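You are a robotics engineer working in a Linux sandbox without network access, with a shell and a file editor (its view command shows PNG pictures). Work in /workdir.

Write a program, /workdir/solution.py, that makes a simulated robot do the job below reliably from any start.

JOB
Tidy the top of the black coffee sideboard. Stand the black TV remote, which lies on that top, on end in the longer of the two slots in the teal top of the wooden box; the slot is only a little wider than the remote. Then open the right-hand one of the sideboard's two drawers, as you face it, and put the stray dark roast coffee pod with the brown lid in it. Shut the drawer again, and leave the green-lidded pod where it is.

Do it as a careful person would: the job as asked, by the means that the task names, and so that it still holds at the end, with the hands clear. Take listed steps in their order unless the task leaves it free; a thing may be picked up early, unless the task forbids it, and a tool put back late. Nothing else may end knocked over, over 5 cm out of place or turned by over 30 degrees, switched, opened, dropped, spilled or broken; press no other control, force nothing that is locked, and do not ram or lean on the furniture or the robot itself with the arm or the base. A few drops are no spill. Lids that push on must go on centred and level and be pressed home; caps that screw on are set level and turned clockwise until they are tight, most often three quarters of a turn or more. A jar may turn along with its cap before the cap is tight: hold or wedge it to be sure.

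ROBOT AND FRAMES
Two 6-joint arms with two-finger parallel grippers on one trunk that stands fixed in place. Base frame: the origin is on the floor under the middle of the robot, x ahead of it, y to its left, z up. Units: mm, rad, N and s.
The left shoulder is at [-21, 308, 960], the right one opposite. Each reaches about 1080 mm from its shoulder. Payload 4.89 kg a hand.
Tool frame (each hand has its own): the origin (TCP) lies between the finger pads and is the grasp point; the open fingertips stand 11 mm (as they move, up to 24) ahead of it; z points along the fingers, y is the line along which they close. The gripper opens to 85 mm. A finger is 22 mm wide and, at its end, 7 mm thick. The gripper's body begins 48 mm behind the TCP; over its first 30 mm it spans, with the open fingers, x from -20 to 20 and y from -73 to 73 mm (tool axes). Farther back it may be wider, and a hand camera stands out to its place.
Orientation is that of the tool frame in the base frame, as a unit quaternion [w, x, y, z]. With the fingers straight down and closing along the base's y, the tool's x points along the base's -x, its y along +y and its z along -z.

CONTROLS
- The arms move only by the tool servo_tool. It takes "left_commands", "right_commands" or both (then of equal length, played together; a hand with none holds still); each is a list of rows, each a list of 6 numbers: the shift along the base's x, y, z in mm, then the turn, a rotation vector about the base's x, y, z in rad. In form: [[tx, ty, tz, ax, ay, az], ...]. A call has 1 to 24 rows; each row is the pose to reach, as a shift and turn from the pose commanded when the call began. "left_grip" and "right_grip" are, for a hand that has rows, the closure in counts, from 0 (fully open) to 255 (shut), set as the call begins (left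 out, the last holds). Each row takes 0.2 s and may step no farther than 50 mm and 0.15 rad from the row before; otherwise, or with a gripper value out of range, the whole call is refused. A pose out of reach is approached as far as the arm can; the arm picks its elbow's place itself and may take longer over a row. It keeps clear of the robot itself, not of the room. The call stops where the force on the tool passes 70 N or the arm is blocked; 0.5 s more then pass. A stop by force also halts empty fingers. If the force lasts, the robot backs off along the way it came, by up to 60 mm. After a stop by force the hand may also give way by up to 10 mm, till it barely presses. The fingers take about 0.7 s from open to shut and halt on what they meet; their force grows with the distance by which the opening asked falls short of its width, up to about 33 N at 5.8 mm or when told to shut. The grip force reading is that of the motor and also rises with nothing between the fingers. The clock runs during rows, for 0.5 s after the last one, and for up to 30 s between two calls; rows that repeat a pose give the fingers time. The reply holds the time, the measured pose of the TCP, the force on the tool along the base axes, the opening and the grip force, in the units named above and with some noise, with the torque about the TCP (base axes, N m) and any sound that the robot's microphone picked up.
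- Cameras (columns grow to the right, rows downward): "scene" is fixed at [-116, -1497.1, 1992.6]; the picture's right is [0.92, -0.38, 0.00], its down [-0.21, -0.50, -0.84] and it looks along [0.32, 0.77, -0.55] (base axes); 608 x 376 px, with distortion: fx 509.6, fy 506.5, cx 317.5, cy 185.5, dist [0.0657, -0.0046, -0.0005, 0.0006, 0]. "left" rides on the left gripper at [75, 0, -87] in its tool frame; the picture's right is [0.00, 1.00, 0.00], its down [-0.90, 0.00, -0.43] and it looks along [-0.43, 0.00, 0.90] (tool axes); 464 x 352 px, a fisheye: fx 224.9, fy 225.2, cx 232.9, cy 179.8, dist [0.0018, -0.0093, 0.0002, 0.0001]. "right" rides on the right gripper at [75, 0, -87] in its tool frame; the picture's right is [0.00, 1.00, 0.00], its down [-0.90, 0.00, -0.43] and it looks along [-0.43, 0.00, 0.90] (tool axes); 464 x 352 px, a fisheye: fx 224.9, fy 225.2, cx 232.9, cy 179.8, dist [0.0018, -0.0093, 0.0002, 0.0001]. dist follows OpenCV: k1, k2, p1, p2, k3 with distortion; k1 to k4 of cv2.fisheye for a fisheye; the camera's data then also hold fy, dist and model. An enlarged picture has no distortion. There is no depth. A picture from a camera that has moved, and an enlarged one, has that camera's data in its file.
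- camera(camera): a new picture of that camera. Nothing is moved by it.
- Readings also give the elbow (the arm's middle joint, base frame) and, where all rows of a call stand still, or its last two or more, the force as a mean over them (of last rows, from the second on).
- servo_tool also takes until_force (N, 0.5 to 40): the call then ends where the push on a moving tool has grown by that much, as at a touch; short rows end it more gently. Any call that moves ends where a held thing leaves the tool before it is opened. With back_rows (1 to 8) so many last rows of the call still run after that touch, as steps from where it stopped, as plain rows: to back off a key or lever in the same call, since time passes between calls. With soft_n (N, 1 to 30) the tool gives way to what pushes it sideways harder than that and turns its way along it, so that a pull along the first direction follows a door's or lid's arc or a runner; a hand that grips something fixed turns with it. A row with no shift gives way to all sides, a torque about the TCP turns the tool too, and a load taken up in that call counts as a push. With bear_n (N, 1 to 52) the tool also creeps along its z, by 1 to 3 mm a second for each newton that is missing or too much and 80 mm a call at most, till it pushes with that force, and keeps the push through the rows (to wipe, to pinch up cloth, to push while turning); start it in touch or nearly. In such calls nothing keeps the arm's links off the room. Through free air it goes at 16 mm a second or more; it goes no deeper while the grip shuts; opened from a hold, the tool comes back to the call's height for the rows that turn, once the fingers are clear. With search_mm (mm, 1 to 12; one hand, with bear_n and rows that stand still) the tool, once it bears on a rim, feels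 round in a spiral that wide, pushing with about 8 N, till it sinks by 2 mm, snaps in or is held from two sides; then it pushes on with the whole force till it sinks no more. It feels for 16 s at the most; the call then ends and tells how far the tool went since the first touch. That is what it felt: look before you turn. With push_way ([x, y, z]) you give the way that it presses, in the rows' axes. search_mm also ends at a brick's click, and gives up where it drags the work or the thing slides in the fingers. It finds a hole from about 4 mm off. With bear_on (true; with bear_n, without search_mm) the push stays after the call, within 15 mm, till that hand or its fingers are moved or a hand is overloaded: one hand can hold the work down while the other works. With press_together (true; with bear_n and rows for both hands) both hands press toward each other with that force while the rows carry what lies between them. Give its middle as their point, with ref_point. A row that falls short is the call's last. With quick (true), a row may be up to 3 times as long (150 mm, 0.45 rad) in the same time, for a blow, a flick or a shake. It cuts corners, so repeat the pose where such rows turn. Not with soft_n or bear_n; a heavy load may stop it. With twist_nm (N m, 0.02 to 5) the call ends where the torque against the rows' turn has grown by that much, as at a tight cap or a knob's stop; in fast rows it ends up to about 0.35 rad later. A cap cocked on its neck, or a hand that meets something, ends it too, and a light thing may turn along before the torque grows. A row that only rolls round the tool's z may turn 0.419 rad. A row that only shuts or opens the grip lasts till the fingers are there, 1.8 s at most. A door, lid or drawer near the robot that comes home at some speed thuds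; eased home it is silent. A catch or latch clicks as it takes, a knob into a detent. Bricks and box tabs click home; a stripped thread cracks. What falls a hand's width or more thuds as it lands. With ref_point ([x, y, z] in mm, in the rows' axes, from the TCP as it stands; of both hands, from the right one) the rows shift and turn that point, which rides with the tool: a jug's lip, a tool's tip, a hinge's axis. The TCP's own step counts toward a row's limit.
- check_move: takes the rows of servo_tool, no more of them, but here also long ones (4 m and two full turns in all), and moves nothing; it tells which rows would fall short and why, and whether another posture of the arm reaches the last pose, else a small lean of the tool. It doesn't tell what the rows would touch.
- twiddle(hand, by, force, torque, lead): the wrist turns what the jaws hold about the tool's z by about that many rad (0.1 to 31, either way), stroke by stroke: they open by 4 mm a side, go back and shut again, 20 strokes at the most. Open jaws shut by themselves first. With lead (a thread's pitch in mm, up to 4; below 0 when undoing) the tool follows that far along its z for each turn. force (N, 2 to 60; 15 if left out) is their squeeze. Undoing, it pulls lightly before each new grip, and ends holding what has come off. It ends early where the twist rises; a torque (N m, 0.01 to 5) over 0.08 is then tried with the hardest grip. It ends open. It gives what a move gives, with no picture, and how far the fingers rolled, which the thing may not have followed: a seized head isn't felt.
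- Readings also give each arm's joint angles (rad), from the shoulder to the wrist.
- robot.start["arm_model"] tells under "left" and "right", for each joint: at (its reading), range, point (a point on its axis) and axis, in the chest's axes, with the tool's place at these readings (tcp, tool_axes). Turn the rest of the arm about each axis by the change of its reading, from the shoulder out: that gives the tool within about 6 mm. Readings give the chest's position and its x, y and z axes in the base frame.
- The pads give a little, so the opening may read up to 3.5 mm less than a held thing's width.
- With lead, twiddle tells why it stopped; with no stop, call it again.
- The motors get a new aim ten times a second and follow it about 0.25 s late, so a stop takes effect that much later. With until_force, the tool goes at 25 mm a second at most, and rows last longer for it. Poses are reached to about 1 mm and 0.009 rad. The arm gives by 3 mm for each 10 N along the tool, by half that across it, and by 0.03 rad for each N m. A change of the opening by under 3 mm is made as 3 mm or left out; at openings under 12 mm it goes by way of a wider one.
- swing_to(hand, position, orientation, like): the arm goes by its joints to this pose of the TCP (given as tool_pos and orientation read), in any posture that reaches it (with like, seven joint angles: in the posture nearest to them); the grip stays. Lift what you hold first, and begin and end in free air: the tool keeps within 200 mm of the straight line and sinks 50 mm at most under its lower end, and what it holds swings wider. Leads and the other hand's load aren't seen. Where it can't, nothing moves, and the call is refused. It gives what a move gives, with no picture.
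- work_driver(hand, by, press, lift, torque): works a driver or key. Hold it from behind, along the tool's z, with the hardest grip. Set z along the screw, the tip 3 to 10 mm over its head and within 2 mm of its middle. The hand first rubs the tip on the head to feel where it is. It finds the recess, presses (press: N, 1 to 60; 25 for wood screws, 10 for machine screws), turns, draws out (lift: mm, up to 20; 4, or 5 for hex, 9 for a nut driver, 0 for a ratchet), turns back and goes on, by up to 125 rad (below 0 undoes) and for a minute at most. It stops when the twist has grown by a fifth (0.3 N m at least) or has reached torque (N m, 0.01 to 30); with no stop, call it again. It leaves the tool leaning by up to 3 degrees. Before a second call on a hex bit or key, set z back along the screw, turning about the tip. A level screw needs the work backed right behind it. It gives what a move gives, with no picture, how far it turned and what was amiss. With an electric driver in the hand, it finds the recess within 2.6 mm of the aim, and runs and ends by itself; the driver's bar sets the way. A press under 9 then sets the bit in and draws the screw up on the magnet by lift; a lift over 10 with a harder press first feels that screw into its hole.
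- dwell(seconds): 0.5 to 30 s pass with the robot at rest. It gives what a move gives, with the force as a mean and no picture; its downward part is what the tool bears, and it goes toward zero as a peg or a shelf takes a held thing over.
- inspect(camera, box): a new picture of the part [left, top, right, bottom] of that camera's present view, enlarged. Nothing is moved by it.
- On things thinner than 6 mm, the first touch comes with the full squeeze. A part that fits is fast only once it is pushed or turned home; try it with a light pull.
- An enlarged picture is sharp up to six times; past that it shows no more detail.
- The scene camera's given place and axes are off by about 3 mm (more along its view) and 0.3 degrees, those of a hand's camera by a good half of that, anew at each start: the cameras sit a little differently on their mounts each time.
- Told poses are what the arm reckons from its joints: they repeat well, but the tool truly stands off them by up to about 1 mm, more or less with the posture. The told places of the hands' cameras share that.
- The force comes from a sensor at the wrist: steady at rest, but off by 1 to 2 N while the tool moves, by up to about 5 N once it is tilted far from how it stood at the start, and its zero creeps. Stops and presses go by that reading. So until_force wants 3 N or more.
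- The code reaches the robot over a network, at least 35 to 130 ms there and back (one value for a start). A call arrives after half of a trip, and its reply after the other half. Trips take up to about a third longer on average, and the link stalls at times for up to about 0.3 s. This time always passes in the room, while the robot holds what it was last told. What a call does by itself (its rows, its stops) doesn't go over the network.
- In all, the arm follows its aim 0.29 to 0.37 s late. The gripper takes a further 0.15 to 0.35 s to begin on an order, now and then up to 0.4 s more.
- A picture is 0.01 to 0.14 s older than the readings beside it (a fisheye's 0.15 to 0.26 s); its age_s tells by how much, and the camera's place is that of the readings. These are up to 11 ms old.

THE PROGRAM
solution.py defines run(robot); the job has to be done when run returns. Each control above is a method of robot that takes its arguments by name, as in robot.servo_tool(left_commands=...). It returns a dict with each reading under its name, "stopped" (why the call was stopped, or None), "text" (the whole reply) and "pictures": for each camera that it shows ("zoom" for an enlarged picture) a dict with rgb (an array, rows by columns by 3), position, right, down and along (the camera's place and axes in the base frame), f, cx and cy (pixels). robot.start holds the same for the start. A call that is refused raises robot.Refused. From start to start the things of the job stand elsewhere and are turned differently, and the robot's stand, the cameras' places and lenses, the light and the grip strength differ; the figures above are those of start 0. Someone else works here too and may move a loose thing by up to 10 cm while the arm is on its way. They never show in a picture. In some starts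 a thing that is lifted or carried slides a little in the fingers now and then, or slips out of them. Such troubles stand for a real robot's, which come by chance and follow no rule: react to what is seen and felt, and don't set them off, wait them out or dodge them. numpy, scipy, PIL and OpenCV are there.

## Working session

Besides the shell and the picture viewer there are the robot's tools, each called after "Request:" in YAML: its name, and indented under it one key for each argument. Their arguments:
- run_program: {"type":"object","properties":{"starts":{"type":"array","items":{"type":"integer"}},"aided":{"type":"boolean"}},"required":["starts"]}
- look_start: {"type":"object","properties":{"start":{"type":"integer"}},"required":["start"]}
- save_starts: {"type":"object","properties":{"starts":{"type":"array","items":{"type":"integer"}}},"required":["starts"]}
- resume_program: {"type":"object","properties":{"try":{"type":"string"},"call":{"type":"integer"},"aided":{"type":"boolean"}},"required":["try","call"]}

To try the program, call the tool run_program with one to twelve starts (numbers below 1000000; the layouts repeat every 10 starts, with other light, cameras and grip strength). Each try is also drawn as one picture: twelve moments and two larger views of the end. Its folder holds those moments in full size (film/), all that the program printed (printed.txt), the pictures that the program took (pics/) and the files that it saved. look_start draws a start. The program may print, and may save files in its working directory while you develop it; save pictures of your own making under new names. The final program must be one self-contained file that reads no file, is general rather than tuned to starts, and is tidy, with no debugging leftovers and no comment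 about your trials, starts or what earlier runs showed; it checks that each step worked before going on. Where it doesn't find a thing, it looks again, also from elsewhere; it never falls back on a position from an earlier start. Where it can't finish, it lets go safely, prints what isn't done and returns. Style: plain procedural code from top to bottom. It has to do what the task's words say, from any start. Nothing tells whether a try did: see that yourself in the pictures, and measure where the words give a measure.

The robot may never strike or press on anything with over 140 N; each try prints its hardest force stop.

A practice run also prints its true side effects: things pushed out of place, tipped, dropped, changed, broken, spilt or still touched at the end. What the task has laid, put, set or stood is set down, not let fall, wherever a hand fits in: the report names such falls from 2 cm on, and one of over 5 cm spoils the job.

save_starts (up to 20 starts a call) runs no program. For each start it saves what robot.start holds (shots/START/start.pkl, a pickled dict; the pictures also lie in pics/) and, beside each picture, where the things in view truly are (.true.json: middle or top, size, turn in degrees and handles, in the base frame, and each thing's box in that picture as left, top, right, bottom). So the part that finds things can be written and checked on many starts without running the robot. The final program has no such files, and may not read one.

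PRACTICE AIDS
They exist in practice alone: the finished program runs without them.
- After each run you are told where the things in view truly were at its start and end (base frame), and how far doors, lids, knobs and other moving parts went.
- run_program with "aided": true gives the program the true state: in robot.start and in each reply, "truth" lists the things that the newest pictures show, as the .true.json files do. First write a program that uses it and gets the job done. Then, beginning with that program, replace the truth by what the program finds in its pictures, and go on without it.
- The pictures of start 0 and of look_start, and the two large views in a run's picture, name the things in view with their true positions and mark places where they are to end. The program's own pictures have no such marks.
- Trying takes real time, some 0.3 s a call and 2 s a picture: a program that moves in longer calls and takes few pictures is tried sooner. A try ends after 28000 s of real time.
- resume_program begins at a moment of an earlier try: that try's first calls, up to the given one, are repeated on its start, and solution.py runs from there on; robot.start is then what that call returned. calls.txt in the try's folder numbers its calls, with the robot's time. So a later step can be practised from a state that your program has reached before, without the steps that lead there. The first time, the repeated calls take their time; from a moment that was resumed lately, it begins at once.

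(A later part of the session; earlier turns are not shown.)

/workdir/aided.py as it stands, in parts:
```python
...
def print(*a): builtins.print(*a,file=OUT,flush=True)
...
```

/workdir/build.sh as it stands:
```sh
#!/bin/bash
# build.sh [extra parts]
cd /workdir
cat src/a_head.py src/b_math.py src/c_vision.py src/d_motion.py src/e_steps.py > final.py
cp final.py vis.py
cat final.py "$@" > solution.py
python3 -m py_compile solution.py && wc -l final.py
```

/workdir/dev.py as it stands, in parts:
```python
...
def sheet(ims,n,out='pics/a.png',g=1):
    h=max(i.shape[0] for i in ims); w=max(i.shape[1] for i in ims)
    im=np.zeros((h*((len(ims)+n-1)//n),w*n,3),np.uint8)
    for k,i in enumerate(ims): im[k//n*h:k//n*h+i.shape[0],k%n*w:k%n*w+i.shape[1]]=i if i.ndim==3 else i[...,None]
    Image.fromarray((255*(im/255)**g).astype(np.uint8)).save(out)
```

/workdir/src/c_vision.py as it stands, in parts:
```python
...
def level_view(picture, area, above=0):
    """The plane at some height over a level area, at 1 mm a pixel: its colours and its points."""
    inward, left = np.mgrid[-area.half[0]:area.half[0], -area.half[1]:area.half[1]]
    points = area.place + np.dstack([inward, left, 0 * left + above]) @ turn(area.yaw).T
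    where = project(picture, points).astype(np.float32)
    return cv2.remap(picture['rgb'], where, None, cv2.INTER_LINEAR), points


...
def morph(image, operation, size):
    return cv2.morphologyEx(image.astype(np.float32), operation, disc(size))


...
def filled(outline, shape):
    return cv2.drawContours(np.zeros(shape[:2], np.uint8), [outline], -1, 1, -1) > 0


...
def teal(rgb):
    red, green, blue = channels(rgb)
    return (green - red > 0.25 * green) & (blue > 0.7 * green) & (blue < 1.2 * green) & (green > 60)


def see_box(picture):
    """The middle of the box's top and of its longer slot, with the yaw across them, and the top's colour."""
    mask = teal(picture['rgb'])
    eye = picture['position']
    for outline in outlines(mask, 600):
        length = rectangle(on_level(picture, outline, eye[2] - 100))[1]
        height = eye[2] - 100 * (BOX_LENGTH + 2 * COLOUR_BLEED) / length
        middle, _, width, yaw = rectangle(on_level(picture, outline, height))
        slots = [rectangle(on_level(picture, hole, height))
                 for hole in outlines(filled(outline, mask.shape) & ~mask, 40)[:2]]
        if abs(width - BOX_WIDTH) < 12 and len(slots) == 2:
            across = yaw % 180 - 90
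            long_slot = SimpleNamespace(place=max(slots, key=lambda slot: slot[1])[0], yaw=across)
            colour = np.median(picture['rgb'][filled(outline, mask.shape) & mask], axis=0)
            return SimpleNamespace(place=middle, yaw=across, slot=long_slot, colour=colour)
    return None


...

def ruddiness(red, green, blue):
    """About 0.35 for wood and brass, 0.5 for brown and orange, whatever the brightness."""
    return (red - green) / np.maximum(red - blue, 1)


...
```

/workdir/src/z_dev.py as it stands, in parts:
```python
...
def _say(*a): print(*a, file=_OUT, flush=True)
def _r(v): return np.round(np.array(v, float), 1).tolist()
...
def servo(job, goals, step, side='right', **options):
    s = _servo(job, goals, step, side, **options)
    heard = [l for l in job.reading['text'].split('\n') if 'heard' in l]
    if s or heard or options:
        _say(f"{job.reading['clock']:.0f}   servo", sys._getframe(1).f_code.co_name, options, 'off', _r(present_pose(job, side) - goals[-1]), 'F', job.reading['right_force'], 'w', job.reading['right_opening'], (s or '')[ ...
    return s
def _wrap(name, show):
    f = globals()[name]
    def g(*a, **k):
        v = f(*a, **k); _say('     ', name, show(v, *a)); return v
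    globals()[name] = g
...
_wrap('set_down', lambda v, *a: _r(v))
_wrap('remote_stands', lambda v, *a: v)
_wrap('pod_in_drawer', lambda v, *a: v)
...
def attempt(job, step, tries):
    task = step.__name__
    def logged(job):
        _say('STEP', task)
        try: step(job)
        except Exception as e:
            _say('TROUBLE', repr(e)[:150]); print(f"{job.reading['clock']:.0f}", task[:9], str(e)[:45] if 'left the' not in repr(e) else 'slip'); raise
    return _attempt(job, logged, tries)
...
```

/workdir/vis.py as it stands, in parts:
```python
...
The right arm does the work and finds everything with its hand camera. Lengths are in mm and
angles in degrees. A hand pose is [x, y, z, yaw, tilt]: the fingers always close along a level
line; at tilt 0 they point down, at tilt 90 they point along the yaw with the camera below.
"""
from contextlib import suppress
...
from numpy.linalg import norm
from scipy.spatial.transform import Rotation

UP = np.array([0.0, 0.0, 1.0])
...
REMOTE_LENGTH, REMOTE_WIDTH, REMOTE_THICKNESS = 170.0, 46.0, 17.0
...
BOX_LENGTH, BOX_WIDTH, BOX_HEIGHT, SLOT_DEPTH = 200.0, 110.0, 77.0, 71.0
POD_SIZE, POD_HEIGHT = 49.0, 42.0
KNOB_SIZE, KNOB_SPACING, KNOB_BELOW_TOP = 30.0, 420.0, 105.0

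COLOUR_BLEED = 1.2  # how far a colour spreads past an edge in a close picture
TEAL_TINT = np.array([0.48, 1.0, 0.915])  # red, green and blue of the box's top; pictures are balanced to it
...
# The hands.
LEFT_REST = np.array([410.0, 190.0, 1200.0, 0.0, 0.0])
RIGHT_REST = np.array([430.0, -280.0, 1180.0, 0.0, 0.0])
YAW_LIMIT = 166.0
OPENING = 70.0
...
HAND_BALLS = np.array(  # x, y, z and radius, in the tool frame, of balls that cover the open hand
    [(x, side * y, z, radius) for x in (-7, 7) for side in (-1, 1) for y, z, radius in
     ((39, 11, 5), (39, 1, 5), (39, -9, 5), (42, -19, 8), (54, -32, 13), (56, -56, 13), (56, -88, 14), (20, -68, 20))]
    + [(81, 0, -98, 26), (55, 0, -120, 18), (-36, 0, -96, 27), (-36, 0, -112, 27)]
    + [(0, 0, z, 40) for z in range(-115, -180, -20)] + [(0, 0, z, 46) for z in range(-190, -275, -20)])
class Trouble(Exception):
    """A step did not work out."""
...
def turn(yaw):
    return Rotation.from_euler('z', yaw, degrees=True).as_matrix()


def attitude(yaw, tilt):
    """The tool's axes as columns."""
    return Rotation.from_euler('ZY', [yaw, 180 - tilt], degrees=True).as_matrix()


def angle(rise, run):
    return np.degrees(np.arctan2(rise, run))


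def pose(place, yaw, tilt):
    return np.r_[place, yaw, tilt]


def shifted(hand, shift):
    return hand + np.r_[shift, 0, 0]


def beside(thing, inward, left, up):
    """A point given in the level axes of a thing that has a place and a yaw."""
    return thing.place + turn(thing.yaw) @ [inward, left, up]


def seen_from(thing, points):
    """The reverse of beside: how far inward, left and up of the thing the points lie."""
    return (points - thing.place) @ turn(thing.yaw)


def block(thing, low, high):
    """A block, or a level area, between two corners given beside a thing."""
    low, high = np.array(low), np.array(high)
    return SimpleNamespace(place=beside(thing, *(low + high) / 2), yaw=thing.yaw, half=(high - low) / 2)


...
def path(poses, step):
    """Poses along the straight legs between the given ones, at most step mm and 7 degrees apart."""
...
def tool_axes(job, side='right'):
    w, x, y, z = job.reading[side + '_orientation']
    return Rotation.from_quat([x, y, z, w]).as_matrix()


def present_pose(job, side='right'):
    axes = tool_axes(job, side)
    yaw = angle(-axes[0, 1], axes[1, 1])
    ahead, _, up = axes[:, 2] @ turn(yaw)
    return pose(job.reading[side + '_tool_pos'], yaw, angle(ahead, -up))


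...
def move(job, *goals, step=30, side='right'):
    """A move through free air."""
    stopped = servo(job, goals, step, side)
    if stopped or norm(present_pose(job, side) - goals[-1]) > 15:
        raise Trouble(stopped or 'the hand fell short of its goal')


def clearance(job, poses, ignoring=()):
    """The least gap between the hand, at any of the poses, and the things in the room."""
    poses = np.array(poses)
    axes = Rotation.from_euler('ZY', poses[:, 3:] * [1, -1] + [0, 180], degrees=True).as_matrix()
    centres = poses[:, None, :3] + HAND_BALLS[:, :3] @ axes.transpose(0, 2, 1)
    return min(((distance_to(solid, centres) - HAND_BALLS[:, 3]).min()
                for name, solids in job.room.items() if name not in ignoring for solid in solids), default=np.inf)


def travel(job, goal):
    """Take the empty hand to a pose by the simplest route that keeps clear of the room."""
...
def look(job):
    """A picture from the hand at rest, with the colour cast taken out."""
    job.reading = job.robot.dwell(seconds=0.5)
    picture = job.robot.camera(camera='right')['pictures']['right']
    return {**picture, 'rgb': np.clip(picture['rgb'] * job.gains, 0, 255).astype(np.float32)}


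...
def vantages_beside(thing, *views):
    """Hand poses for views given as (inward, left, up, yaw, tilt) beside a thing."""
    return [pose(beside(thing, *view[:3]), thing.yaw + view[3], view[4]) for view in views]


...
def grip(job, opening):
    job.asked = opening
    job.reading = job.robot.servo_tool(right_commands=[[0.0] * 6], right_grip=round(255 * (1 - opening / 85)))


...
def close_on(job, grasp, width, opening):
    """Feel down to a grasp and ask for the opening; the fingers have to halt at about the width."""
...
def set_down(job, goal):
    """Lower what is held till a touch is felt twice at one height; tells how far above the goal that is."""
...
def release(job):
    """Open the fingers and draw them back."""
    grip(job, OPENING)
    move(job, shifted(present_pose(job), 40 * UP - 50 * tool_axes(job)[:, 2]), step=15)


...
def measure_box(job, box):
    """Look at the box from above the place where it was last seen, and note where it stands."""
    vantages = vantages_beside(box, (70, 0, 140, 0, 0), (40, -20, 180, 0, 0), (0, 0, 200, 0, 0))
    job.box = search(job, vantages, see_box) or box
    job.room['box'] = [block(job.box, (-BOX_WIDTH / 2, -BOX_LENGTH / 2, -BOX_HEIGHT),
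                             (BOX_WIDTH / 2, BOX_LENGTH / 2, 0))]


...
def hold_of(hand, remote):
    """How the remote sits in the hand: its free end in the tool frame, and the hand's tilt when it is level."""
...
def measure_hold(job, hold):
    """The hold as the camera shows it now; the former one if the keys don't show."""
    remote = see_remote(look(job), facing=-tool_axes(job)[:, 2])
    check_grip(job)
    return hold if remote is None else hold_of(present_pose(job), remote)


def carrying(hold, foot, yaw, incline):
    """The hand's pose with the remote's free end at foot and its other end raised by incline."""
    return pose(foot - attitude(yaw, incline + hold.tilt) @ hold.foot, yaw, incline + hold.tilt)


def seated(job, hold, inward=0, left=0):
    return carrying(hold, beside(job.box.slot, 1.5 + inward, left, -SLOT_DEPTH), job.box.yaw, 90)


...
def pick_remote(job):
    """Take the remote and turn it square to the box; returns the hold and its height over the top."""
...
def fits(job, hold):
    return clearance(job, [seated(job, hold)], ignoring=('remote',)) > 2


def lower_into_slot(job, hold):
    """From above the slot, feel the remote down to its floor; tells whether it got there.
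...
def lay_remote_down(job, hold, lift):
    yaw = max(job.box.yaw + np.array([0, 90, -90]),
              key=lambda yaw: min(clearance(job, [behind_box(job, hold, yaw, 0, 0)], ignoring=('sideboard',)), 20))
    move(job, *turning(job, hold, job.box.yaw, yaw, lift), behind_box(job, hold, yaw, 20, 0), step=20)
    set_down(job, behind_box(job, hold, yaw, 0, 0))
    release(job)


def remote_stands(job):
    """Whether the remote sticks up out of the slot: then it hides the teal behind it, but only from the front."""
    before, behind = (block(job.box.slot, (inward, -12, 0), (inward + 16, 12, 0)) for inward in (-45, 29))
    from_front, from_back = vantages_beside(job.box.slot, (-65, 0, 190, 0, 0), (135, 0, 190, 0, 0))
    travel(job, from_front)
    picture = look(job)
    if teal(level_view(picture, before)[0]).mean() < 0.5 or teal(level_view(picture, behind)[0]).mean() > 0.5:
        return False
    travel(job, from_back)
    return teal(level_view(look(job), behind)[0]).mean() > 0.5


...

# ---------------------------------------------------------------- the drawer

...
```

View /workdir/pics/a.png

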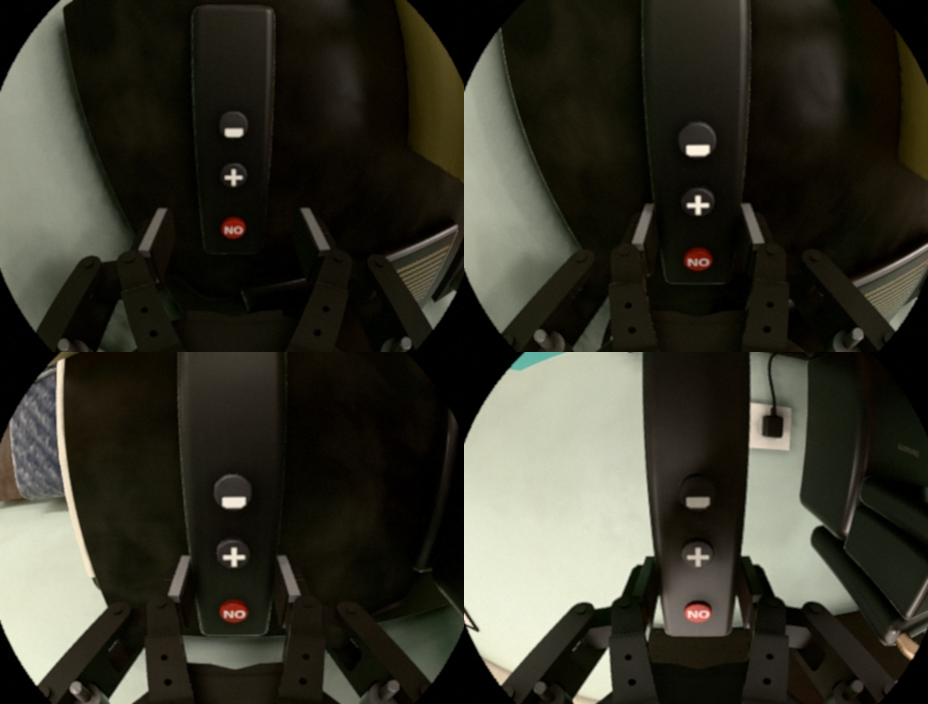

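```bash
cd /workdir && python3 - <<'EOF'
def sub(p,a,b):
    s=open(p).read(); assert s.count(a)==1,(p,a,s.count(a)); open(p,'w').write(s.replace(a,b))

# --- poses get a bank angle
sub('src/a_head.py','''angles in degrees. A hand pose is [x, y, z, yaw, tilt]: the fingers always close along a level
line; at tilt 0 they point down, at tilt 90 they point along the yaw with the camera below.
''','''angles in degrees. A hand pose is [x, y, z, yaw, tilt, bank]: at tilt 0 the fingers point down, at
tilt 90 along the yaw with the camera below; the bank is the slope of the line along which they close.
''')
sub('src/a_head.py','[410.0, 190.0, 1200.0, 0.0, 0.0]','[410.0, 190.0, 1200.0, 0.0, 0.0, 0.0]')
sub('src/a_head.py','[430.0, -280.0, 1180.0, 0.0, 0.0]','[430.0, -280.0, 1180.0, 0.0, 0.0, 0.0]')
sub('src/a_head.py','from scipy.spatial.transform','from scipy.optimize import minimize\nfrom scipy.spatial.transform')
sub('src/a_head.py',"POD_SIZE, POD_HEIGHT = 49.0, 42.0\n","POD_SIZE, POD_HEIGHT = 49.0, 42.0\n")
sub('src/a_head.py',"COLOUR_BLEED =","UPRIGHT = 7.0  # the most that the standing remote may lean\nCOLOUR_BLEED =")
sub('src/b_math.py','''def attitude(yaw, tilt):
    """The tool's axes as columns."""
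    return Rotation.from_euler('ZY', [yaw, 180 - tilt], degrees=True).as_matrix()
''','''def attitude(yaw, tilt, bank=0):
    """The tool's axes as columns."""
    return Rotation.from_euler('ZXY', np.transpose([yaw, bank, 180 - tilt]), degrees=True).as_matrix()
''')
sub('src/b_math.py','''def pose(place, yaw, tilt):
    return np.r_[place, yaw, tilt]


def shifted(hand, shift):
    return hand + np.r_[shift, 0, 0]
''','''def pose(place, yaw, tilt, bank=0):
    return np.r_[place, yaw, tilt, bank]


def pose_with_axes(place, axes):
    yaw, bank = angle(-axes[0, 1], axes[1, 1]), angle(axes[2, 1], norm(axes[:2, 1]))
    back, _, down = axes[:, 2] @ attitude(yaw, 0, bank)
    return pose(place, yaw, angle(-back, down), bank)


def shifted(hand, shift):
    return hand + np.r_[shift, 0, 0, 0]
''')
sub('src/d_motion.py','''    axes = tool_axes(job, side)
    yaw = angle(-axes[0, 1], axes[1, 1])
    ahead, _, up = axes[:, 2] @ turn(yaw)
    return pose(job.reading[side + '_tool_pos'], yaw, angle(ahead, -up))
''','''    return pose_with_axes(job.reading[side + '_tool_pos'], tool_axes(job, side))
''')
sub('src/d_motion.py','''    axes = Rotation.from_euler('ZY', poses[:, 3:] * [1, -1] + [0, 180], degrees=True).as_matrix()
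    centres = poses[:, None, :3] + HAND_BALLS[:, :3] @ axes.transpose(0, 2, 1)
''','''    centres = poses[:, None, :3] + HAND_BALLS[:, :3] @ attitude(*poses[:, 3:].T).transpose(0, 2, 1)
''')

# --- the bare top of the box, and the remote fitted to what it hides of it
sub('src/c_vision.py','''    """The middle of the box's top and of its longer slot, with the yaw across them, and the top's colour."""''',
 '''    """The box's top, with the yaw across it: its longer slot, its colour and where on it the teal shows."""''')
sub('src/c_vision.py','''            across = yaw % 180 - 90
            long_slot = SimpleNamespace(place=max(slots, key=lambda slot: slot[1])[0], yaw=across)
            colour = np.median(picture['rgb'][filled(outline, mask.shape) & mask], axis=0)
            return SimpleNamespace(place=middle, yaw=across, slot=long_slot, colour=colour)
''','''            box = SimpleNamespace(place=middle, yaw=yaw % 180 - 90, half=np.array([BOX_WIDTH, BOX_LENGTH, 8]) / 2 - 4)
            box.slot = SimpleNamespace(place=max(slots, key=lambda slot: slot[1])[0], yaw=box.yaw)
            box.colour = np.median(picture['rgb'][filled(outline, mask.shape) & mask], axis=0)
            box.bare = morph(teal(level_view(picture, box)[0]), cv2.MORPH_ERODE, 7)
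            return box
''')
sub('src/c_vision.py','''def ruddiness(red, green, blue):''','''def remote_in_slot(slot, inward, left, back, sideways):
    """The remote on the box's floor, where it passes the teal at some offset from the slot's middle, and leans."""
    axes = turn(slot.yaw) @ Rotation.from_euler('YX', [back, sideways], degrees=True).as_matrix()
    rise = np.abs(axes[2]) @ [REMOTE_THICKNESS, REMOTE_WIDTH, REMOTE_LENGTH] / 2 - SLOT_DEPTH
    axis = axes[:, 2]
    return SimpleNamespace(place=beside(slot, inward, left, 0) + rise / axis[2] * axis, axis=axis,
                           axes=axes, lean=angle(norm(axis[:2]), axis[2]))


def hidden_by(remote, box, eye):
    """The part of the box's top, as in a level view, that a remote in the slot hides from the eye."""
    corners = np.array(list(product((-1, 1), (-1, 1), [1]))) * [REMOTE_THICKNESS, REMOTE_WIDTH, REMOTE_LENGTH] / 2
    corners = remote.place + corners @ remote.axes.T
    above = corners[:, 2:] - box.place[2]
    points = np.vstack([corners - above * way / way[..., 2:] for way in (remote.axis, corners - eye)])
    outline = cv2.convexHull(np.rint(16 * (seen_from(box, points) + box.half)[:, 1::-1]).astype(np.int32))
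    return cv2.fillConvexPoly(np.zeros(box.bare.shape, np.uint8), outline, 255, cv2.LINE_AA, 4) / 255


def see_remote_in_slot(pictures, box):
    """The remote when it sticks out of the slot, fitted to the teal that it hides in several pictures."""
    hidden = [box.bare * ~teal(level_view(picture, box)[0]) for picture in pictures]

    def misfit(stand):
        remote = remote_in_slot(box.slot, *stand)
        return sum(np.abs(box.bare * hidden_by(remote, box, picture['position']) - seen).sum()
                   for picture, seen in zip(pictures, hidden))

    stand = min(((0, 0, *leans) for leans in product(range(-50, 51, 10), repeat=2)), key=misfit)
    for spread in (8, 3):
        stand = minimize(misfit, stand, method='Nelder-Mead', bounds=[(-20, 20)] * 2 + [(-65, 65)] * 2,
                         options={'initial_simplex': stand + spread * np.eye(5, 4), 'xatol': 0.2, 'fatol': 2}).x
    return remote_in_slot(box.slot, *stand) if misfit(stand) < 0.4 * np.sum(hidden) - 100 else None


def ruddiness(red, green, blue):''')

s=open('src/e_steps.py').read()
i=s.index('def remote_stands(job):'); j=s.index('# ---------------------------------------------------------------- the drawer')
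s=s[:i]+'''def bring_remote(job):
    """Pick the remote up, raise it over the slot and set it in."""
    measure_box(job, job.box)
    hold, lift = pick_remote(job)
    if fits(job, hold):
        # The remote leans back till it is over the slot, so that it would fall on its back if it slipped.
        lowest = REMOTE_THICKNESS / 2 + lift - BOX_HEIGHT
        raising = [carrying(hold, beside(job.box.slot, inward, 0, max(up, lowest)), job.box.yaw, incline)
                   for inward, up, incline in ((80, -48, 35), (80, 35, 62), (0, 32, 90))]
        move(job, *raising, step=20)
        if lower_into_slot(job, hold):
            release(job)
            return
        move(job, *raising[::-1], step=20)
    lay_remote_down(job, hold, lift)
    raise Trouble('the remote would not go into the slot')


def upper_end_grasps(remote):
    """Grasps across the upper end of a remote in the slot, from in front of it to nearly along it."""
    grasps = []
    for reach, tilt in product((60, 70), range(20, 101, 10)):
        axes = remote.axes @ attitude(0, tilt)
        grasps.append(pose_with_axes(remote.place + reach * remote.axis - 8 * axes[:, 2], axes))
    return grasps


def straightening(job, remote, grasp):
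    """The hand's poses on its way to a leaning remote, at the grasp, with the remote drawn up, and upright."""
    foot = remote.place - REMOTE_LENGTH / 2 * remote.axis
    drawn = (job.box.place[2] - foot[2]) / remote.axis[2] - 45
    return [shifted(grasp, -50 * attitude(*grasp[3:])[:, 2]), grasp, shifted(grasp, drawn * remote.axis),
            shifted(seated(job, hold_of(grasp, remote)), (SLOT_DEPTH - 45) * UP)]


def rate_straightening(job, remote, grasp):
    """Room for the hand counts first; then a hand that is square to the remote and has a deep grip."""
    hold = hold_of(grasp, remote)
    room = clearance(job, path(straightening(job, remote, grasp), 15), ignoring=('remote',))
    return min(room, 12) - 0.05 * abs(hold.tilt) - 0.05 * norm(hold.foot) - 0.3 * max(grasp[4] - 90, 0)


def straighten_remote(job, remote):
    """Take a remote that leans in the slot by its upper end, ease it upright and set it down again."""
    grasp = max(upper_end_grasps(remote), key=partial(rate_straightening, job, remote))
    before, _, drawn, _ = poses = straightening(job, remote, grasp)
    if clearance(job, poses, ignoring=('remote',)) < -3:
        raise Trouble('there is no room for the hand')
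    grip(job, OPENING)
    travel(job, before)
    close_on(job, grasp, REMOTE_WIDTH, 30)
    move(job, drawn, step=8)
    seat = seated(job, measure_hold(job, hold_of(grasp, remote)))
    move(job, shifted(seat, (SLOT_DEPTH - 45) * UP), step=8)
    set_down(job, seat)
    release(job)


def find_remote_in_slot(job):
    pictures = []
    for vantage in vantages_beside(job.box.slot, (-15, 40, 190, 0, 0), (105, 50, 190, 0, 0), (30, -80, 190, 0, 0)):
        travel(job, vantage)
        pictures.append(look(job))
    remote = see_remote_in_slot(pictures, job.box)
    if remote is not None:
        job.room['remote'] = [SimpleNamespace(place=remote.place + along * remote.axis, yaw=job.box.yaw,
                                              half=np.array([18, 26, 20])) for along in (10, 40, 70)]
    return remote


def stand_remote(job):
    remote = find_remote_in_slot(job) if job.room.get('remote') else None
    if remote is None:
        bring_remote(job)
    elif remote.lean > UPRIGHT:
        straighten_remote(job, remote)
    else:
        return
    remote = find_remote_in_slot(job)
    if remote is None or remote.lean > UPRIGHT:
        raise Trouble('the remote does not stand in the slot')


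'''+s[j:]
open('src/e_steps.py','w').write(s)
sub('src/z_dev.py',"_wrap('remote_stands', lambda v, *a: v)","_wrap('find_remote_in_slot', lambda v, *a: v and (_r(v.place), _r(100 * v.axis), _r(v.lean)))")
EOF
grep -n "\[3:\]\|\[4\]\|\[3\]" src/[b-e]*.py; ./build.sh src/z_dev.py
cat > t11.py <<'EOF'
import json,numpy as np,time,glob,sys
from PIL import Image
import vis
from dev import *
def load(f):
    j=json.load(open(f+'.json')); p={k:(np.array(v) if isinstance(v,list) else v) for k,v in j.items()}
    p['rgb']=np.array(Image.open(f+'.png').convert('RGB')).astype(np.float32); return p
if __name__=='__main__':
    for h in ([1,2,3,30,50,0],[1,2,3,-150,-20,25],[0,0,0,10,100,-30]):
        print(vis.pose_with_axes(h[:3],vis.attitude(*h[3:])))
    d='runs/013_start39/pics/'
    p=load(d+'023_right'); print(p.keys())
    box=vis.see_box(p); print(box.place,box.yaw,box.slot.place,box.bare.shape)
    ps=[load(d+n+'_right') for n in ('058','061')]
    t=time.time(); r=vis.see_remote_in_slot(ps,box); print(time.time()-t,r)
    ims=[(box.bare*255).astype(np.uint8)]
    for q in ps:
        ims.append(vis.level_view(q,box)[0].astype(np.uint8))
        if r: ims.append((255*vis.hidden_by(r,box,q['position'])).astype(np.uint8))
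    sheet(ims,5)
EOF
python3 t11.py
```

```text
src/b_math.py:60:        count = max(norm((end - begin)[:3]) / step, norm((end - begin)[3:]) / 7, 1)
src/d_motion.py:17:        rows = [np.r_[hand[:3] - place, Rotation.from_matrix(attitude(*hand[3:]) @ axes.T).as_rotvec()].tolist()
src/d_motion.py:44:    resting = [pose(RIGHT_REST[:3], *hand[3:]) for hand in (begin, goal)]
src/d_motion.py:68:    return [pose(beside(thing, *view[:3]), thing.yaw + view[3], view[4]) for view in views]
src/e_steps.py:51:    axes = attitude(*hand[3:])
src/e_steps.py:98:    if abs(grasp[3]) > YAW_LIMIT:
src/e_steps.py:103:    power_key_up = remote.axis @ turn(grasp[3])[:, 0] > 0
src/e_steps.py:130:    move(job, shifted(grasp, lift * UP), *turning(job, hold, grasp[3], job.box.yaw, lift), step=20)
src/e_steps.py:148:        move(job, np.r_[seat[:2], present_pose(job)[2], seat[3:]])
src/e_steps.py:194:    return [shifted(grasp, -50 * attitude(*grasp[3:])[:, 2]), grasp, shifted(grasp, drawn * remote.axis),
src/e_steps.py:202:    return min(room, 12) - 0.05 * abs(hold.tilt) - 0.05 * norm(hold.foot) - 0.3 * max(grasp[4] - 90, 0)
src/e_steps.py:343:    placings = [pose(spot + grasp[:3] - pod.place, job.front.yaw + yaw, grasp[4]) for yaw in (0, 165)]
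src/e_steps.py:345:    return max(zip(placings, rooms), key=lambda pair: min(pair[1], 12) - 0.02 * abs(pair[0][3] - grasp[3]))
src/e_steps.py:358:    return (min(taking, room + 8, 20) - 0.2 * abs(grasp[4])
src/e_steps.py:359:            - 0.01 * abs(grasp[3]) - 0.02 * abs(placing[3] - grasp[3]))
1003 final.py
[ 1.  2.  3. 30. 50. -0.]
[   1.    2.    3. -150.  -20.   25.]
[  0.   0.   0.  10. 100. -30.]
dict_keys(['position', 'right', 'down', 'along', 'f', 'cx', 'cy', 'fy', 'dist', 'model', 'age_s', 'rgb'])
[ 630.8 -310.8  996.8] 0.26790109276771545 [ 631.  -262.3  996.8] (102, 192)
0.055620670318603516 namespace(place=array([ 655.6, -242.3, 1011.2]), axis=array([0.3, 0.4, 0.9]), axes=array([[ 0.9, -0.1,  0.3],
       [ 0. ,  0.9,  0.4],
       [-0.3, -0.3,  0.9]]), lean=np.float64(28.4176927597185))
```

```bash
cd /workdir && cat > src/y_lean.py <<'EOF'


# ================= practice only: leave the remote leaning in the slot, to exercise the recovery
_LEANS = {861: [(35, 30), (-35, 0), (0, -40)], 820: [(45, 0), (-30, 30), (15, 10)], 848: [(35, -30), (-30, -30), (0, 40)],
          831: [(-45, 15), (25, 35), (-12, -10)]}
def _stage(job, back, side):
    remote = find_remote_in_slot(job)
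    grasp = max(upper_end_grasps(remote), key=lambda g: -abs(g[4] - (75 if back >= 0 else 40)) + .01 * g[2])
    before, _, drawn, _ = straightening(job, remote, grasp)
    grip(job, OPENING); travel(job, before); close_on(job, grasp, REMOTE_WIDTH, 30); move(job, drawn, step=8)
    hold = hold_of(grasp, remote)
    goal = remote_in_slot(job.box.slot, 0, 0, back, -side)
    rel = remote.axes.T @ attitude(*grasp[3:]); off = (grasp[:3] - remote.place) @ remote.axes
    end = pose_with_axes(goal.place + goal.axes @ off, goal.axes @ rel)
    up = shifted(end, ((job.box.place[2] - (goal.place - 85 * goal.axis)[2]) / goal.axis[2] - 45) * goal.axis)
    _say('STAGE', back, side, 'clear', clearance(job, [up, end], ('remote',)))
    servo(job, [up], 6, until_force=8)
    servo(job, [end], 3, until_force=4)
    grip(job, OPENING)
    move(job, shifted(present_pose(job), 30 * UP - 50 * tool_axes(job)[:, 2]))
    job.room['remote'] = [block(job.box.slot, (-60, -60, 0), (60, 60, 100))]
def _run(robot):
    job = SimpleNamespace(robot=robot, reading=robot.start, asked=85, gains=1.0, room={}, out=0, pod_taken=False)
    t = robot.start.get('truth'); t = t if isinstance(t, list) else (t or {}).get('things', [])
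    key = int([x for x in t if x['name'] == 'tv remote'][0]['centre'][0])
    attempt(job, survey, 2)
    attempt(job, stand_remote, 8)
    pickle.dump(job.box, open('box.pkl', 'wb'))
    for lean in _LEANS[key]:
        attempt(job, lambda job: _stage(job, *lean), 1)
        if attempt(job, stand_remote, 5) is not None: break
EOF
./build.sh src/z_dev.py src/y_lean.py; python3 -c "
from PIL import Image
m=Image.open('/workdir/pics/a.png'); m.save('/workdir/pics/a.png'); print(m.size)"
```

```text
1003 final.py
(960, 102)
```

View /workdir/pics/a.png

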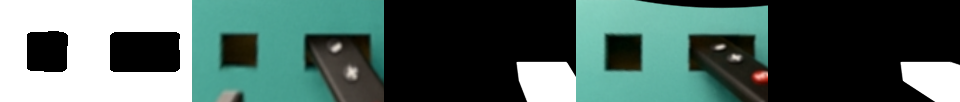

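```bash
cd /workdir && python3 - <<'EOF'
def sub(p,a,b):
    s=open(p).read(); assert s.count(a)==1,(p,a,s.count(a)); open(p,'w').write(s.replace(a,b))
sub('src/c_vision.py','''            box.slot = SimpleNamespace(place=max(slots, key=lambda slot: slot[1])[0], yaw=box.yaw)
''','''            place, length, width, _ = max(slots, key=lambda slot: slot[1])
            box.slot = SimpleNamespace(place=place, yaw=box.yaw, half=np.array([width, length, 0]) / 2 + COLOUR_BLEED)
''')
s=open('src/c_vision.py').read()
i=s.index('def remote_in_slot('); j=s.index('def ruddiness(')
s=s[:i]+'''def remote_in_slot(slot, back, sideways, inward, left):
    """The remote on the box's floor at two leans, and off the slot's middle by two shares of its play there."""
    axes = turn(slot.yaw) @ Rotation.from_euler('YX', [back, sideways], degrees=True).as_matrix()
    axis = axes[:, 2]
    section = np.array(list(product((-0.5, 0.5), repeat=2))) * [REMOTE_THICKNESS, REMOTE_WIDTH] @ axes[:, :2].T
    crossing = section - section[:, 2:] * axis / axis[2]
    play = np.maximum(slot.half + 2 - (crossing @ turn(slot.yaw)).max(axis=0), 0)
    passage = beside(slot, inward * play[0], left * play[1], 0)
    foot = passage - (SLOT_DEPTH + section[:, 2].min()) * axis / axis[2]
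    return SimpleNamespace(place=foot + REMOTE_LENGTH / 2 * axis, axis=axis, axes=axes, sunk=norm(passage - foot),
                           corners=np.vstack([passage + crossing, foot + REMOTE_LENGTH * axis + section]),
                           lean=angle(norm(axis[:2]), axis[2]))


def hidden_by(remote, box, eye):
    """The part of the box's top, as in a level view, that a remote in the slot hides from the eye."""
    ways = remote.corners - eye
    points = eye + ways * (box.place[2] - eye[2]) / ways[:, 2:]
    outline = cv2.convexHull(np.rint(16 * (seen_from(box, points) + box.half)[:, 1::-1]).astype(np.int32))
    return cv2.fillConvexPoly(np.zeros(box.bare.shape, np.uint8), outline, 1, shift=4)


def see_remote_in_slot(pictures, box):
    """The remote when it sticks out of the slot, fitted to the teal that it hides in several pictures."""
    hidden = [~teal(level_view(picture, box)[0]) for picture in pictures]

    def misfit(stand):
        remote = remote_in_slot(box.slot, *stand)
        return sum(np.sum(box.bare & (hidden_by(remote, box, picture['position']) != seen))
                   for picture, seen in zip(pictures, hidden))

    stand = min(((*leans, *np.sign(leans) * [1, -1]) for leans in product(range(-55, 56, 5), repeat=2)), key=misfit)
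    for spread in (1, 0.4):
        simplex = stand + spread * np.eye(5, 4) * [5, 5, *np.copysign(1, np.negative(stand[2:]))]
        stand = minimize(misfit, stand, method='Nelder-Mead', bounds=[(-65, 65)] * 2 + [(-1, 1)] * 2,
                         options={'initial_simplex': simplex, 'xatol': 0.1}).x
    return remote_in_slot(box.slot, *stand) if misfit(stand) < 0.4 * np.sum(box.bare & hidden) - 100 else None


'''+s[j:]
s=s.replace("cv2.MORPH_ERODE, 7)\n","cv2.MORPH_ERODE, 7) > 0\n")
open('src/c_vision.py','w').write(s)
sub('src/e_steps.py','''    foot = remote.place - REMOTE_LENGTH / 2 * remote.axis
    drawn = (job.box.place[2] - foot[2]) / remote.axis[2] - 45
    return [shifted(grasp, -50 * attitude(*grasp[3:])[:, 2]), grasp, shifted(grasp, drawn * remote.axis),
            shifted(seated(job, hold_of(grasp, remote)), (SLOT_DEPTH - 45) * UP)]
''','''    return [shifted(grasp, -50 * attitude(*grasp[3:])[:, 2]), grasp, shifted(grasp, (remote.sunk - 45) * remote.axis),
            shifted(seated(job, hold_of(grasp, remote)), (SLOT_DEPTH - 45) * UP)]
''')
sub('src/y_lean.py',"remote_in_slot(job.box.slot, 0, 0, back, -side)","remote_in_slot(job.box.slot, back, -side, 0, 0)")
sub('src/y_lean.py',"((job.box.place[2] - (goal.place - 85 * goal.axis)[2]) / goal.axis[2] - 45) * goal.axis","(goal.sunk - 45) * goal.axis")
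sub('src/y_lean.py',"""    job.room['remote'] = [block(job.box.slot, (-60, -60, 0), (60, 60, 100))]
""","""    job.room['remote'] = [block(job.box.slot, (-60, -60, 0), (60, 60, 100))]
    for vantage in vantages_beside(job.box.slot, (-15, -50, 190, 0, 0), (90, -70, 190, 0, 0), (50, 60, 190, 0, 0)):
        travel(job, vantage); look(job)
""")
sub('t11.py',"(255*vis.hidden_by(r,box,q['position'])).astype(np.uint8)","255*vis.hidden_by(r,box,q['position'])")
EOF
./build.sh src/z_dev.py src/y_lean.py; python3 t11.py | tail -12
```

```text
1006 final.py
dict_keys(['position', 'right', 'down', 'along', 'f', 'cx', 'cy', 'fy', 'dist', 'model', 'age_s', 'rgb'])
[ 630.8 -310.8  996.8] 0.26790109276771545 [ 631.  -262.3  996.8] (102, 192)
0.09536886215209961 namespace(place=array([ 647.9, -247.7, 1010.8]), axis=array([0.3, 0.3, 0.9]), axes=array([[ 0.9, -0.1,  0.3],
       [ 0. ,  1. ,  0.3],
       [-0.4, -0.3,  0.9]]), sunk=np.float64(69.19845916252633), corners=array([[ 633.4, -277.8,  996.8],
       [ 633.2, -229.5,  996.8],
       [ 651.6, -275.6,  996.8],
       [ 651.4, -227.3,  996.8],
       [ 672. , -243.5, 1095.8],
       [ 666.7, -199.7, 1082.7],
       [ 687.8, -243.4, 1089.6],
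       [ 682.5, -199.7, 1076.5]]), lean=np.float64(27.549350957531555))
```

Request:
run_program:
  starts: [0,1,2,3]
  aided: true

```text
start 0: the program crashed; ended at 365 s after 275 calls; force stops 0; side effects: none; picture: runs/014_start0/film.png
truly, at the start (base frame, mm): tv remote middle [861.0, -319.0, 928.0], turned -23.0 degrees; coffee pod drawer middle [645.0, -120.0, 802.0], slid to 0.0 (shut 0.0, open 288.0); dark roast coffee pod middle [534.0, -159.0, 941.0], turned -82.0 degrees; cup size dial middle [575.0, -72.0, 1137.0], turned to 0.0 degrees (shut 0.0, open 100.0); brew button middle [588.0, 15.0, 1114.0], slid to -0.0 (shut 0.0, open 2.0); shape sorter middle [630.0, -310.0, 958.0], turned 90.0 degrees; brewer lid middle [683.0, -30.0, 1200.0], turned to -0.0 degrees (shut 0.0, open 80.0); pod coffee brewer middle [710.0, 32.0, 1050.0], turned -90.0 degrees; brewer water tank middle [765.0, 115.0, 1042.0], turned -90.0 degrees; frother button middle [570.0, 310.0, 941.0], slid to -0.0 (shut 0.0, open 2.0)
truly, at the end (base frame, mm): tv remote middle [632.0, -266.0, 1012.0], turned 92.0 degrees; coffee pod drawer middle [645.0, -120.0, 802.0], slid to 0.0 (shut 0.0, open 288.0); dark roast coffee pod middle [534.0, -159.0, 941.0], turned -82.0 degrees; volume down button middle [622.0, -266.0, 1027.0], slid to -0.0 (shut 0.0, open 2.0); shape sorter middle [636.0, -315.0, 958.0], turned 89.0 degrees; brew button middle [588.0, 15.0, 1114.0], slid to -0.0 (shut 0.0, open 2.0); cup size dial middle [575.0, -72.0, 1137.0], turned to 0.0 degrees (shut 0.0, open 100.0); brewer lid middle [683.0, -30.0, 1200.0], turned to -0.0 degrees (shut 0.0, open 80.0); frother button middle [570.0, 310.0, 941.0], slid to -0.0 (shut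 0.0, open 2.0); pod coffee brewer middle [710.0, 32.0, 1050.0], turned -90.0 degrees; milk frother base middle [630.0, 310.0, 943.0], turned -90.0 degrees; pod coffee brewer plug middle [928.0, -130.0, 1060.0], turned -90.0 degrees; brewer water tank middle [765.0, 115.0, 1042.0], turned -90.0 degrees; pod coffee brewer cord middle [897.0, -115.0, 954.0]; decaf coffee pod middle [570.0, 470.0, 941.0], turned -90.0 degrees
truly, parts that move: coffee pod drawer slides from 0 (shut) to 288 (open) mm: 0 at the start, 0 to 0 on the way, 0 at the end; cup size dial turns from 0 (shut) to 100 (open) degrees: 0 at the start, 0 to 0 on the way, 0 at the end; brew button slides from 0 (shut) to 2 (open) mm: -0 at the start, -0 to -0 on the way, -0 at the end; brewer lid turns from 0 (shut) to 80 (open) degrees: -0 at the start, -0 to -0 on the way, -0 at the end; frother button slides from 0 (shut) to 2 (open) mm: -0 at the start, -0 to -0 on the way, -0 at the end; volume down button slides from 0 (shut) to 2 (open) mm: -0 at the start, -0 to -0 on the way, -0 at the end; volume up button slides from 0 (shut) to 2 (open) mm: -0 at the start, -0 to -0 on the way, -0 at the end; remote power button slides from 0 (shut) to 2 (open) mm: -0 at the start, -0 to -0 on the way, -0 at the end
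153 stand_rem the remote does not stand in the slot
197 stand_rem the remote does not stand in the slot
267 stand_rem the remote is not to be seen
343 stand_rem the remote is not to be seen
365 <lambda> 'NoneType' object has no attribute 'axes'
Traceback (most recent call last):
  File "solution.py", line 1062, in run
    try: _run(robot)
         ~~~~^^^^^^^
  File "solution.py", line 1096, in _run
    attempt(job, lambda job: _stage(job, *lean), 1)
    ~~~~~~~^^^^^^^^^^^^^^^^^^^^^^^^^^^^^^^^^^^^^^^^
  File "solution.py", line 1059, in attempt
    return _attempt(job, logged, tries)
  File "solution.py", line 983, in attempt
    step(job)
    ~~~~^^^^^
  File "solution.py", line 1056, in logged
    try: step(job)
         ~~~~^^^^^
  File "solution.py", line 1096, in <lambda>
    attempt(job, lambda job: _stage(job, *lean), 1)
                             ~~~~~~^^^^^^^^^^^^
  File "solution.py", line 1072, in _stage
    grasp = max(upper_end_grasps(remote), key=lambda g: -abs(g[4] - (75 if back >= 0 else 40)) + .01 * g[2])
                ~~~~~~~~~~~~~~~~^^^^^^^^
  File "solution.py", line 768, in upper_end_grasps
    axes = remote.axes @ attitude(0, tilt)
           ^^^^^^^^^^^
AttributeError: 'NoneType' object has no attribute 'axes'

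start 1: the program ran to its end; ended at 712 s after 535 calls; force stops 0; side effects: remote is still touched; picture: runs/014_start1/film.png
truly, at the start (base frame, mm): tv remote middle [820.0, -315.0, 928.0], turned -132.0 degrees; coffee pod drawer middle [645.0, -120.0, 802.0], slid to 0.0 (shut 0.0, open 288.0); dark roast coffee pod middle [550.0, -157.0, 941.0], turned 59.0 degrees; brew button middle [588.0, 15.0, 1114.0], slid to -0.0 (shut 0.0, open 2.0); cup size dial middle [575.0, -72.0, 1137.0], turned to 0.0 degrees (shut 0.0, open 100.0); brewer lid middle [683.0, -30.0, 1200.0], turned to -0.0 degrees (shut 0.0, open 80.0); shape sorter middle [630.0, -310.0, 958.0], turned 90.0 degrees; pod coffee brewer middle [710.0, 32.0, 1050.0], turned -90.0 degrees; brewer water tank middle [765.0, 115.0, 1042.0], turned -90.0 degrees; frother button middle [570.0, 310.0, 941.0], slid to -0.0 (shut 0.0, open 2.0)
truly, at the end (base frame, mm): tv remote middle [607.0, -270.0, 1019.0], turned -84.0 degrees; long sorter hole top [601.0, -262.0, 926.0], turned 96.0 degrees; coffee pod drawer middle [645.0, -120.0, 802.0], slid to 0.0 (shut 0.0, open 288.0); dark roast coffee pod middle [550.0, -157.0, 941.0], turned 59.0 degrees; remote power button middle [589.0, -270.0, 1071.0], slid to -0.0 (shut 0.0, open 2.0); volume up button middle [596.0, -271.0, 1032.0], slid to -0.0 (shut 0.0, open 2.0); volume down button middle [601.0, -272.0, 1002.0], slid to -0.0 (shut 0.0, open 2.0); shape sorter middle [607.0, -310.0, 958.0], turned 96.0 degrees; cup size dial middle [575.0, -72.0, 1137.0], turned to 0.0 degrees (shut 0.0, open 100.0); brew button middle [588.0, 15.0, 1114.0], slid to -0.0 (shut 0.0, open 2.0); brewer lid middle [683.0, -30.0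, 1200.0], turned to -0.0 degrees (shut 0.0, open 80.0); pod coffee brewer middle [710.0, 32.0, 1050.0], turned -90.0 degrees; frother button middle [570.0, 310.0, 941.0], slid to -0.0 (shut 0.0, open 2.0); pod coffee brewer plug middle [928.0, -130.0, 1060.0], turned -90.0 degrees; milk frother base middle [630.0, 310.0, 943.0], turned -90.0 degrees; pod coffee brewer cord middle [897.0, -115.0, 954.0]
truly, parts that move: coffee pod drawer slides from 0 (shut) to 288 (open) mm: 0 at the start, 0 to 0 on the way, 0 at the end; brew button slides from 0 (shut) to 2 (open) mm: -0 at the start, -0 to -0 on the way, -0 at the end; cup size dial turns from 0 (shut) to 100 (open) degrees: 0 at the start, 0 to 0 on the way, 0 at the end; brewer lid turns from 0 (shut) to 80 (open) degrees: -0 at the start, -0 to -0 on the way, -0 at the end; frother button slides from 0 (shut) to 2 (open) mm: -0 at the start, -0 to -0 on the way, -0 at the end; volume down button slides from 0 (shut) to 2 (open) mm: -0 at the start, -0 to -0 on the way, -0 at the end; volume up button slides from 0 (shut) to 2 (open) mm: -0 at the start, -0 to -0 on the way, -0 at the end; remote power button slides from 0 (shut) to 2 (open) mm: -0 at the start, -0 to -0 on the way, -0 at the end
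236 stand_rem the remote would not go into the slot
455 stand_rem the remote does not stand in the slot
529 stand_rem the remote is not to be seen
607 stand_rem the remote is not to be seen
683 stand_rem the remote is not to be seen
710 stand_rem the hand fell short of its goal

start 2: the program ran to its end; ended at 626 s after 429 calls; force stops 0; side effects: none; picture: runs/014_start2/film.png
truly, at the start (base frame, mm): tv remote middle [848.0, -202.0, 928.0], turned 109.0 degrees; coffee pod drawer middle [645.0, -120.0, 802.0], slid to 0.0 (shut 0.0, open 288.0); dark roast coffee pod middle [547.0, -162.0, 941.0], turned 154.0 degrees; brew button middle [588.0, 15.0, 1114.0], slid to -0.0 (shut 0.0, open 2.0); cup size dial middle [575.0, -72.0, 1137.0], turned to 0.0 degrees (shut 0.0, open 100.0); shape sorter middle [630.0, -310.0, 958.0], turned 90.0 degrees; brewer lid middle [683.0, -30.0, 1200.0], turned to -0.0 degrees (shut 0.0, open 80.0); pod coffee brewer middle [710.0, 32.0, 1050.0], turned -90.0 degrees; remote power button middle [796.0, -220.0, 938.0], slid to -0.0 (shut 0.0, open 2.0); brewer water tank middle [765.0, 115.0, 1042.0], turned -90.0 degrees; frother button middle [570.0, 310.0, 941.0], slid to -0.0 (shut 0.0, open 2.0)
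truly, at the end (base frame, mm): tv remote middle [634.0, -258.0, 1012.0], turned -85.0 degrees; long sorter hole top [629.0, -253.0, 926.0], turned 90.0 degrees; coffee pod drawer middle [645.0, -120.0, 802.0], slid to 0.0 (shut 0.0, open 288.0); dark roast coffee pod middle [547.0, -162.0, 941.0], turned 154.0 degrees; remote power button middle [625.0, -259.0, 1067.0], slid to -0.0 (shut 0.0, open 2.0); brewer lid middle [683.0, -30.0, 1200.0], turned to -0.0 degrees (shut 0.0, open 80.0); volume up button middle [625.0, -259.0, 1027.0], slid to -0.0 (shut 0.0, open 2.0); cup size dial middle [575.0, -72.0, 1137.0], turned to 0.0 degrees (shut 0.0, open 100.0); volume down button middle [625.0, -259.0, 997.0], slid to -0.0 (shut 0.0, open 2.0); pod coffee brewer middle [710.0, 32.0, 1050.0], turned -90.0 degrees; pod coffee brewer plug middle [928.0, -130.0, 1060.0], turned -90.0 degrees; brew button middle [588.0, 15.0, 1114.0], slid to -0.0 (shut 0.0, open 2.0); shape sorter middle [629.0, -302.0, 958.0], turned 90.0 degrees; pod coffee brewer cord middle [897.0, -115.0, 954.0]; frother button middle [570.0, 310.0, 941.0], slid to -0.0 (shut 0.0, open 2.0); milk frother base middle [630.0, 310.0, 943.0], turned -90.0 degrees
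truly, parts that move: coffee pod drawer slides from 0 (shut) to 288 (open) mm: 0 at the start, 0 to 0 on the way, 0 at the end; brew button slides from 0 (shut) to 2 (open) mm: -0 at the start, -0 to -0 on the way, -0 at the end; cup size dial turns from 0 (shut) to 100 (open) degrees: 0 at the start, 0 to 0 on the way, 0 at the end; brewer lid turns from 0 (shut) to 80 (open) degrees: -0 at the start, -0 to -0 on the way, -0 at the end; remote power button slides from 0 (shut) to 2 (open) mm: -0 at the start, -0 to -0 on the way, -0 at the end; frother button slides from 0 (shut) to 2 (open) mm: -0 at the start, -0 to -0 on the way, -0 at the end; volume up button slides from 0 (shut) to 2 (open) mm: -0 at the start, -0 to -0 on the way, -0 at the end; volume down button slides from 0 (shut) to 2 (open) mm: -0 at the start, -0 to -0 on the way, -0 at the end
336 stand_rem the remote does not stand in the slot
415 stand_rem the remote is not to be seen
493 stand_rem there is no room for the hand
559 stand_rem there is no room for the hand
624 stand_rem there is no room for the hand

start 3: the program ran to its end; ended at 559 s after 430 calls; force stops 0; side effects: none; picture: runs/014_start3/film.png
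truly, at the start (base frame, mm): tv remote middle [831.0, -317.0, 928.0], turned -176.0 degrees; coffee pod drawer middle [645.0, -120.0, 802.0], slid to 0.0 (shut 0.0, open 288.0); dark roast coffee pod middle [550.0, -200.0, 941.0], turned -90.0 degrees; cup size dial middle [575.0, -72.0, 1137.0], turned to 0.0 degrees (shut 0.0, open 100.0); brew button middle [588.0, 15.0, 1114.0], slid to -0.0 (shut 0.0, open 2.0); shape sorter middle [630.0, -310.0, 958.0], turned 90.0 degrees; brewer lid middle [683.0, -30.0, 1200.0], turned to -0.0 degrees (shut 0.0, open 80.0); pod coffee brewer middle [710.0, 32.0, 1050.0], turned -90.0 degrees; brewer water tank middle [765.0, 115.0, 1042.0], turned -90.0 degrees; frother button middle [570.0, 310.0, 941.0], slid to -0.0 (shut 0.0, open 2.0)
truly, at the end (base frame, mm): tv remote middle [631.0, -261.0, 1012.0], turned -91.0 degrees; coffee pod drawer middle [645.0, -120.0, 802.0], slid to 0.0 (shut 0.0, open 288.0); dark roast coffee pod middle [550.0, -200.0, 941.0], turned -90.0 degrees; remote power button middle [622.0, -261.0, 1067.0], slid to -0.0 (shut 0.0, open 2.0); volume up button middle [622.0, -261.0, 1027.0], slid to -0.0 (shut 0.0, open 2.0); cup size dial middle [575.0, -72.0, 1137.0], turned to 0.0 degrees (shut 0.0, open 100.0); brew button middle [588.0, 15.0, 1114.0], slid to -0.0 (shut 0.0, open 2.0); shape sorter middle [637.0, -307.0, 958.0], turned 89.0 degrees; brewer lid middle [683.0, -30.0, 1200.0], turned to -0.0 degrees (shut 0.0, open 80.0); frother button middle [570.0, 310.0, 941.0], slid to -0.0 (shut 0.0, open 2.0); milk frother base middle [630.0, 310.0, 943.0], turned -90.0 degrees; pod coffee brewer middle [710.0, 32.0, 1050.0], turned -90.0 degrees; brewer water tank middle [765.0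, 115.0, 1042.0], turned -90.0 degrees; decaf coffee pod middle [570.0, 470.0, 941.0], turned -90.0 degrees
truly, parts that move: coffee pod drawer slides from 0 (shut) to 288 (open) mm: 0 at the start, 0 to 0 on the way, 0 at the end; cup size dial turns from 0 (shut) to 100 (open) degrees: 0 at the start, 0 to 0 on the way, 0 at the end; brew button slides from 0 (shut) to 2 (open) mm: -0 at the start, -0 to -0 on the way, -0 at the end; brewer lid turns from 0 (shut) to 80 (open) degrees: -0 at the start, -0 to -0 on the way, -0 at the end; frother button slides from 0 (shut) to 2 (open) mm: -0 at the start, -0 to -0 on the way, -0 at the end; volume down button slides from 0 (shut) to 2 (open) mm: -0 at the start, -0 to -0 on the way, -0 at the end; volume up button slides from 0 (shut) to 2 (open) mm: -0 at the start, -0 to -0 on the way, -0 at the end; remote power button slides from 0 (shut) to 2 (open) mm: -0 at the start, -0 to -0 on the way, -0 at the end
42 stand_rem slip
258 stand_rem the remote does not stand in the slot
334 stand_rem the remote is not to be seen
407 stand_rem the remote is not to be seen
481 stand_rem the remote is not to be seen
556 stand_rem the remote is not to be seen
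```

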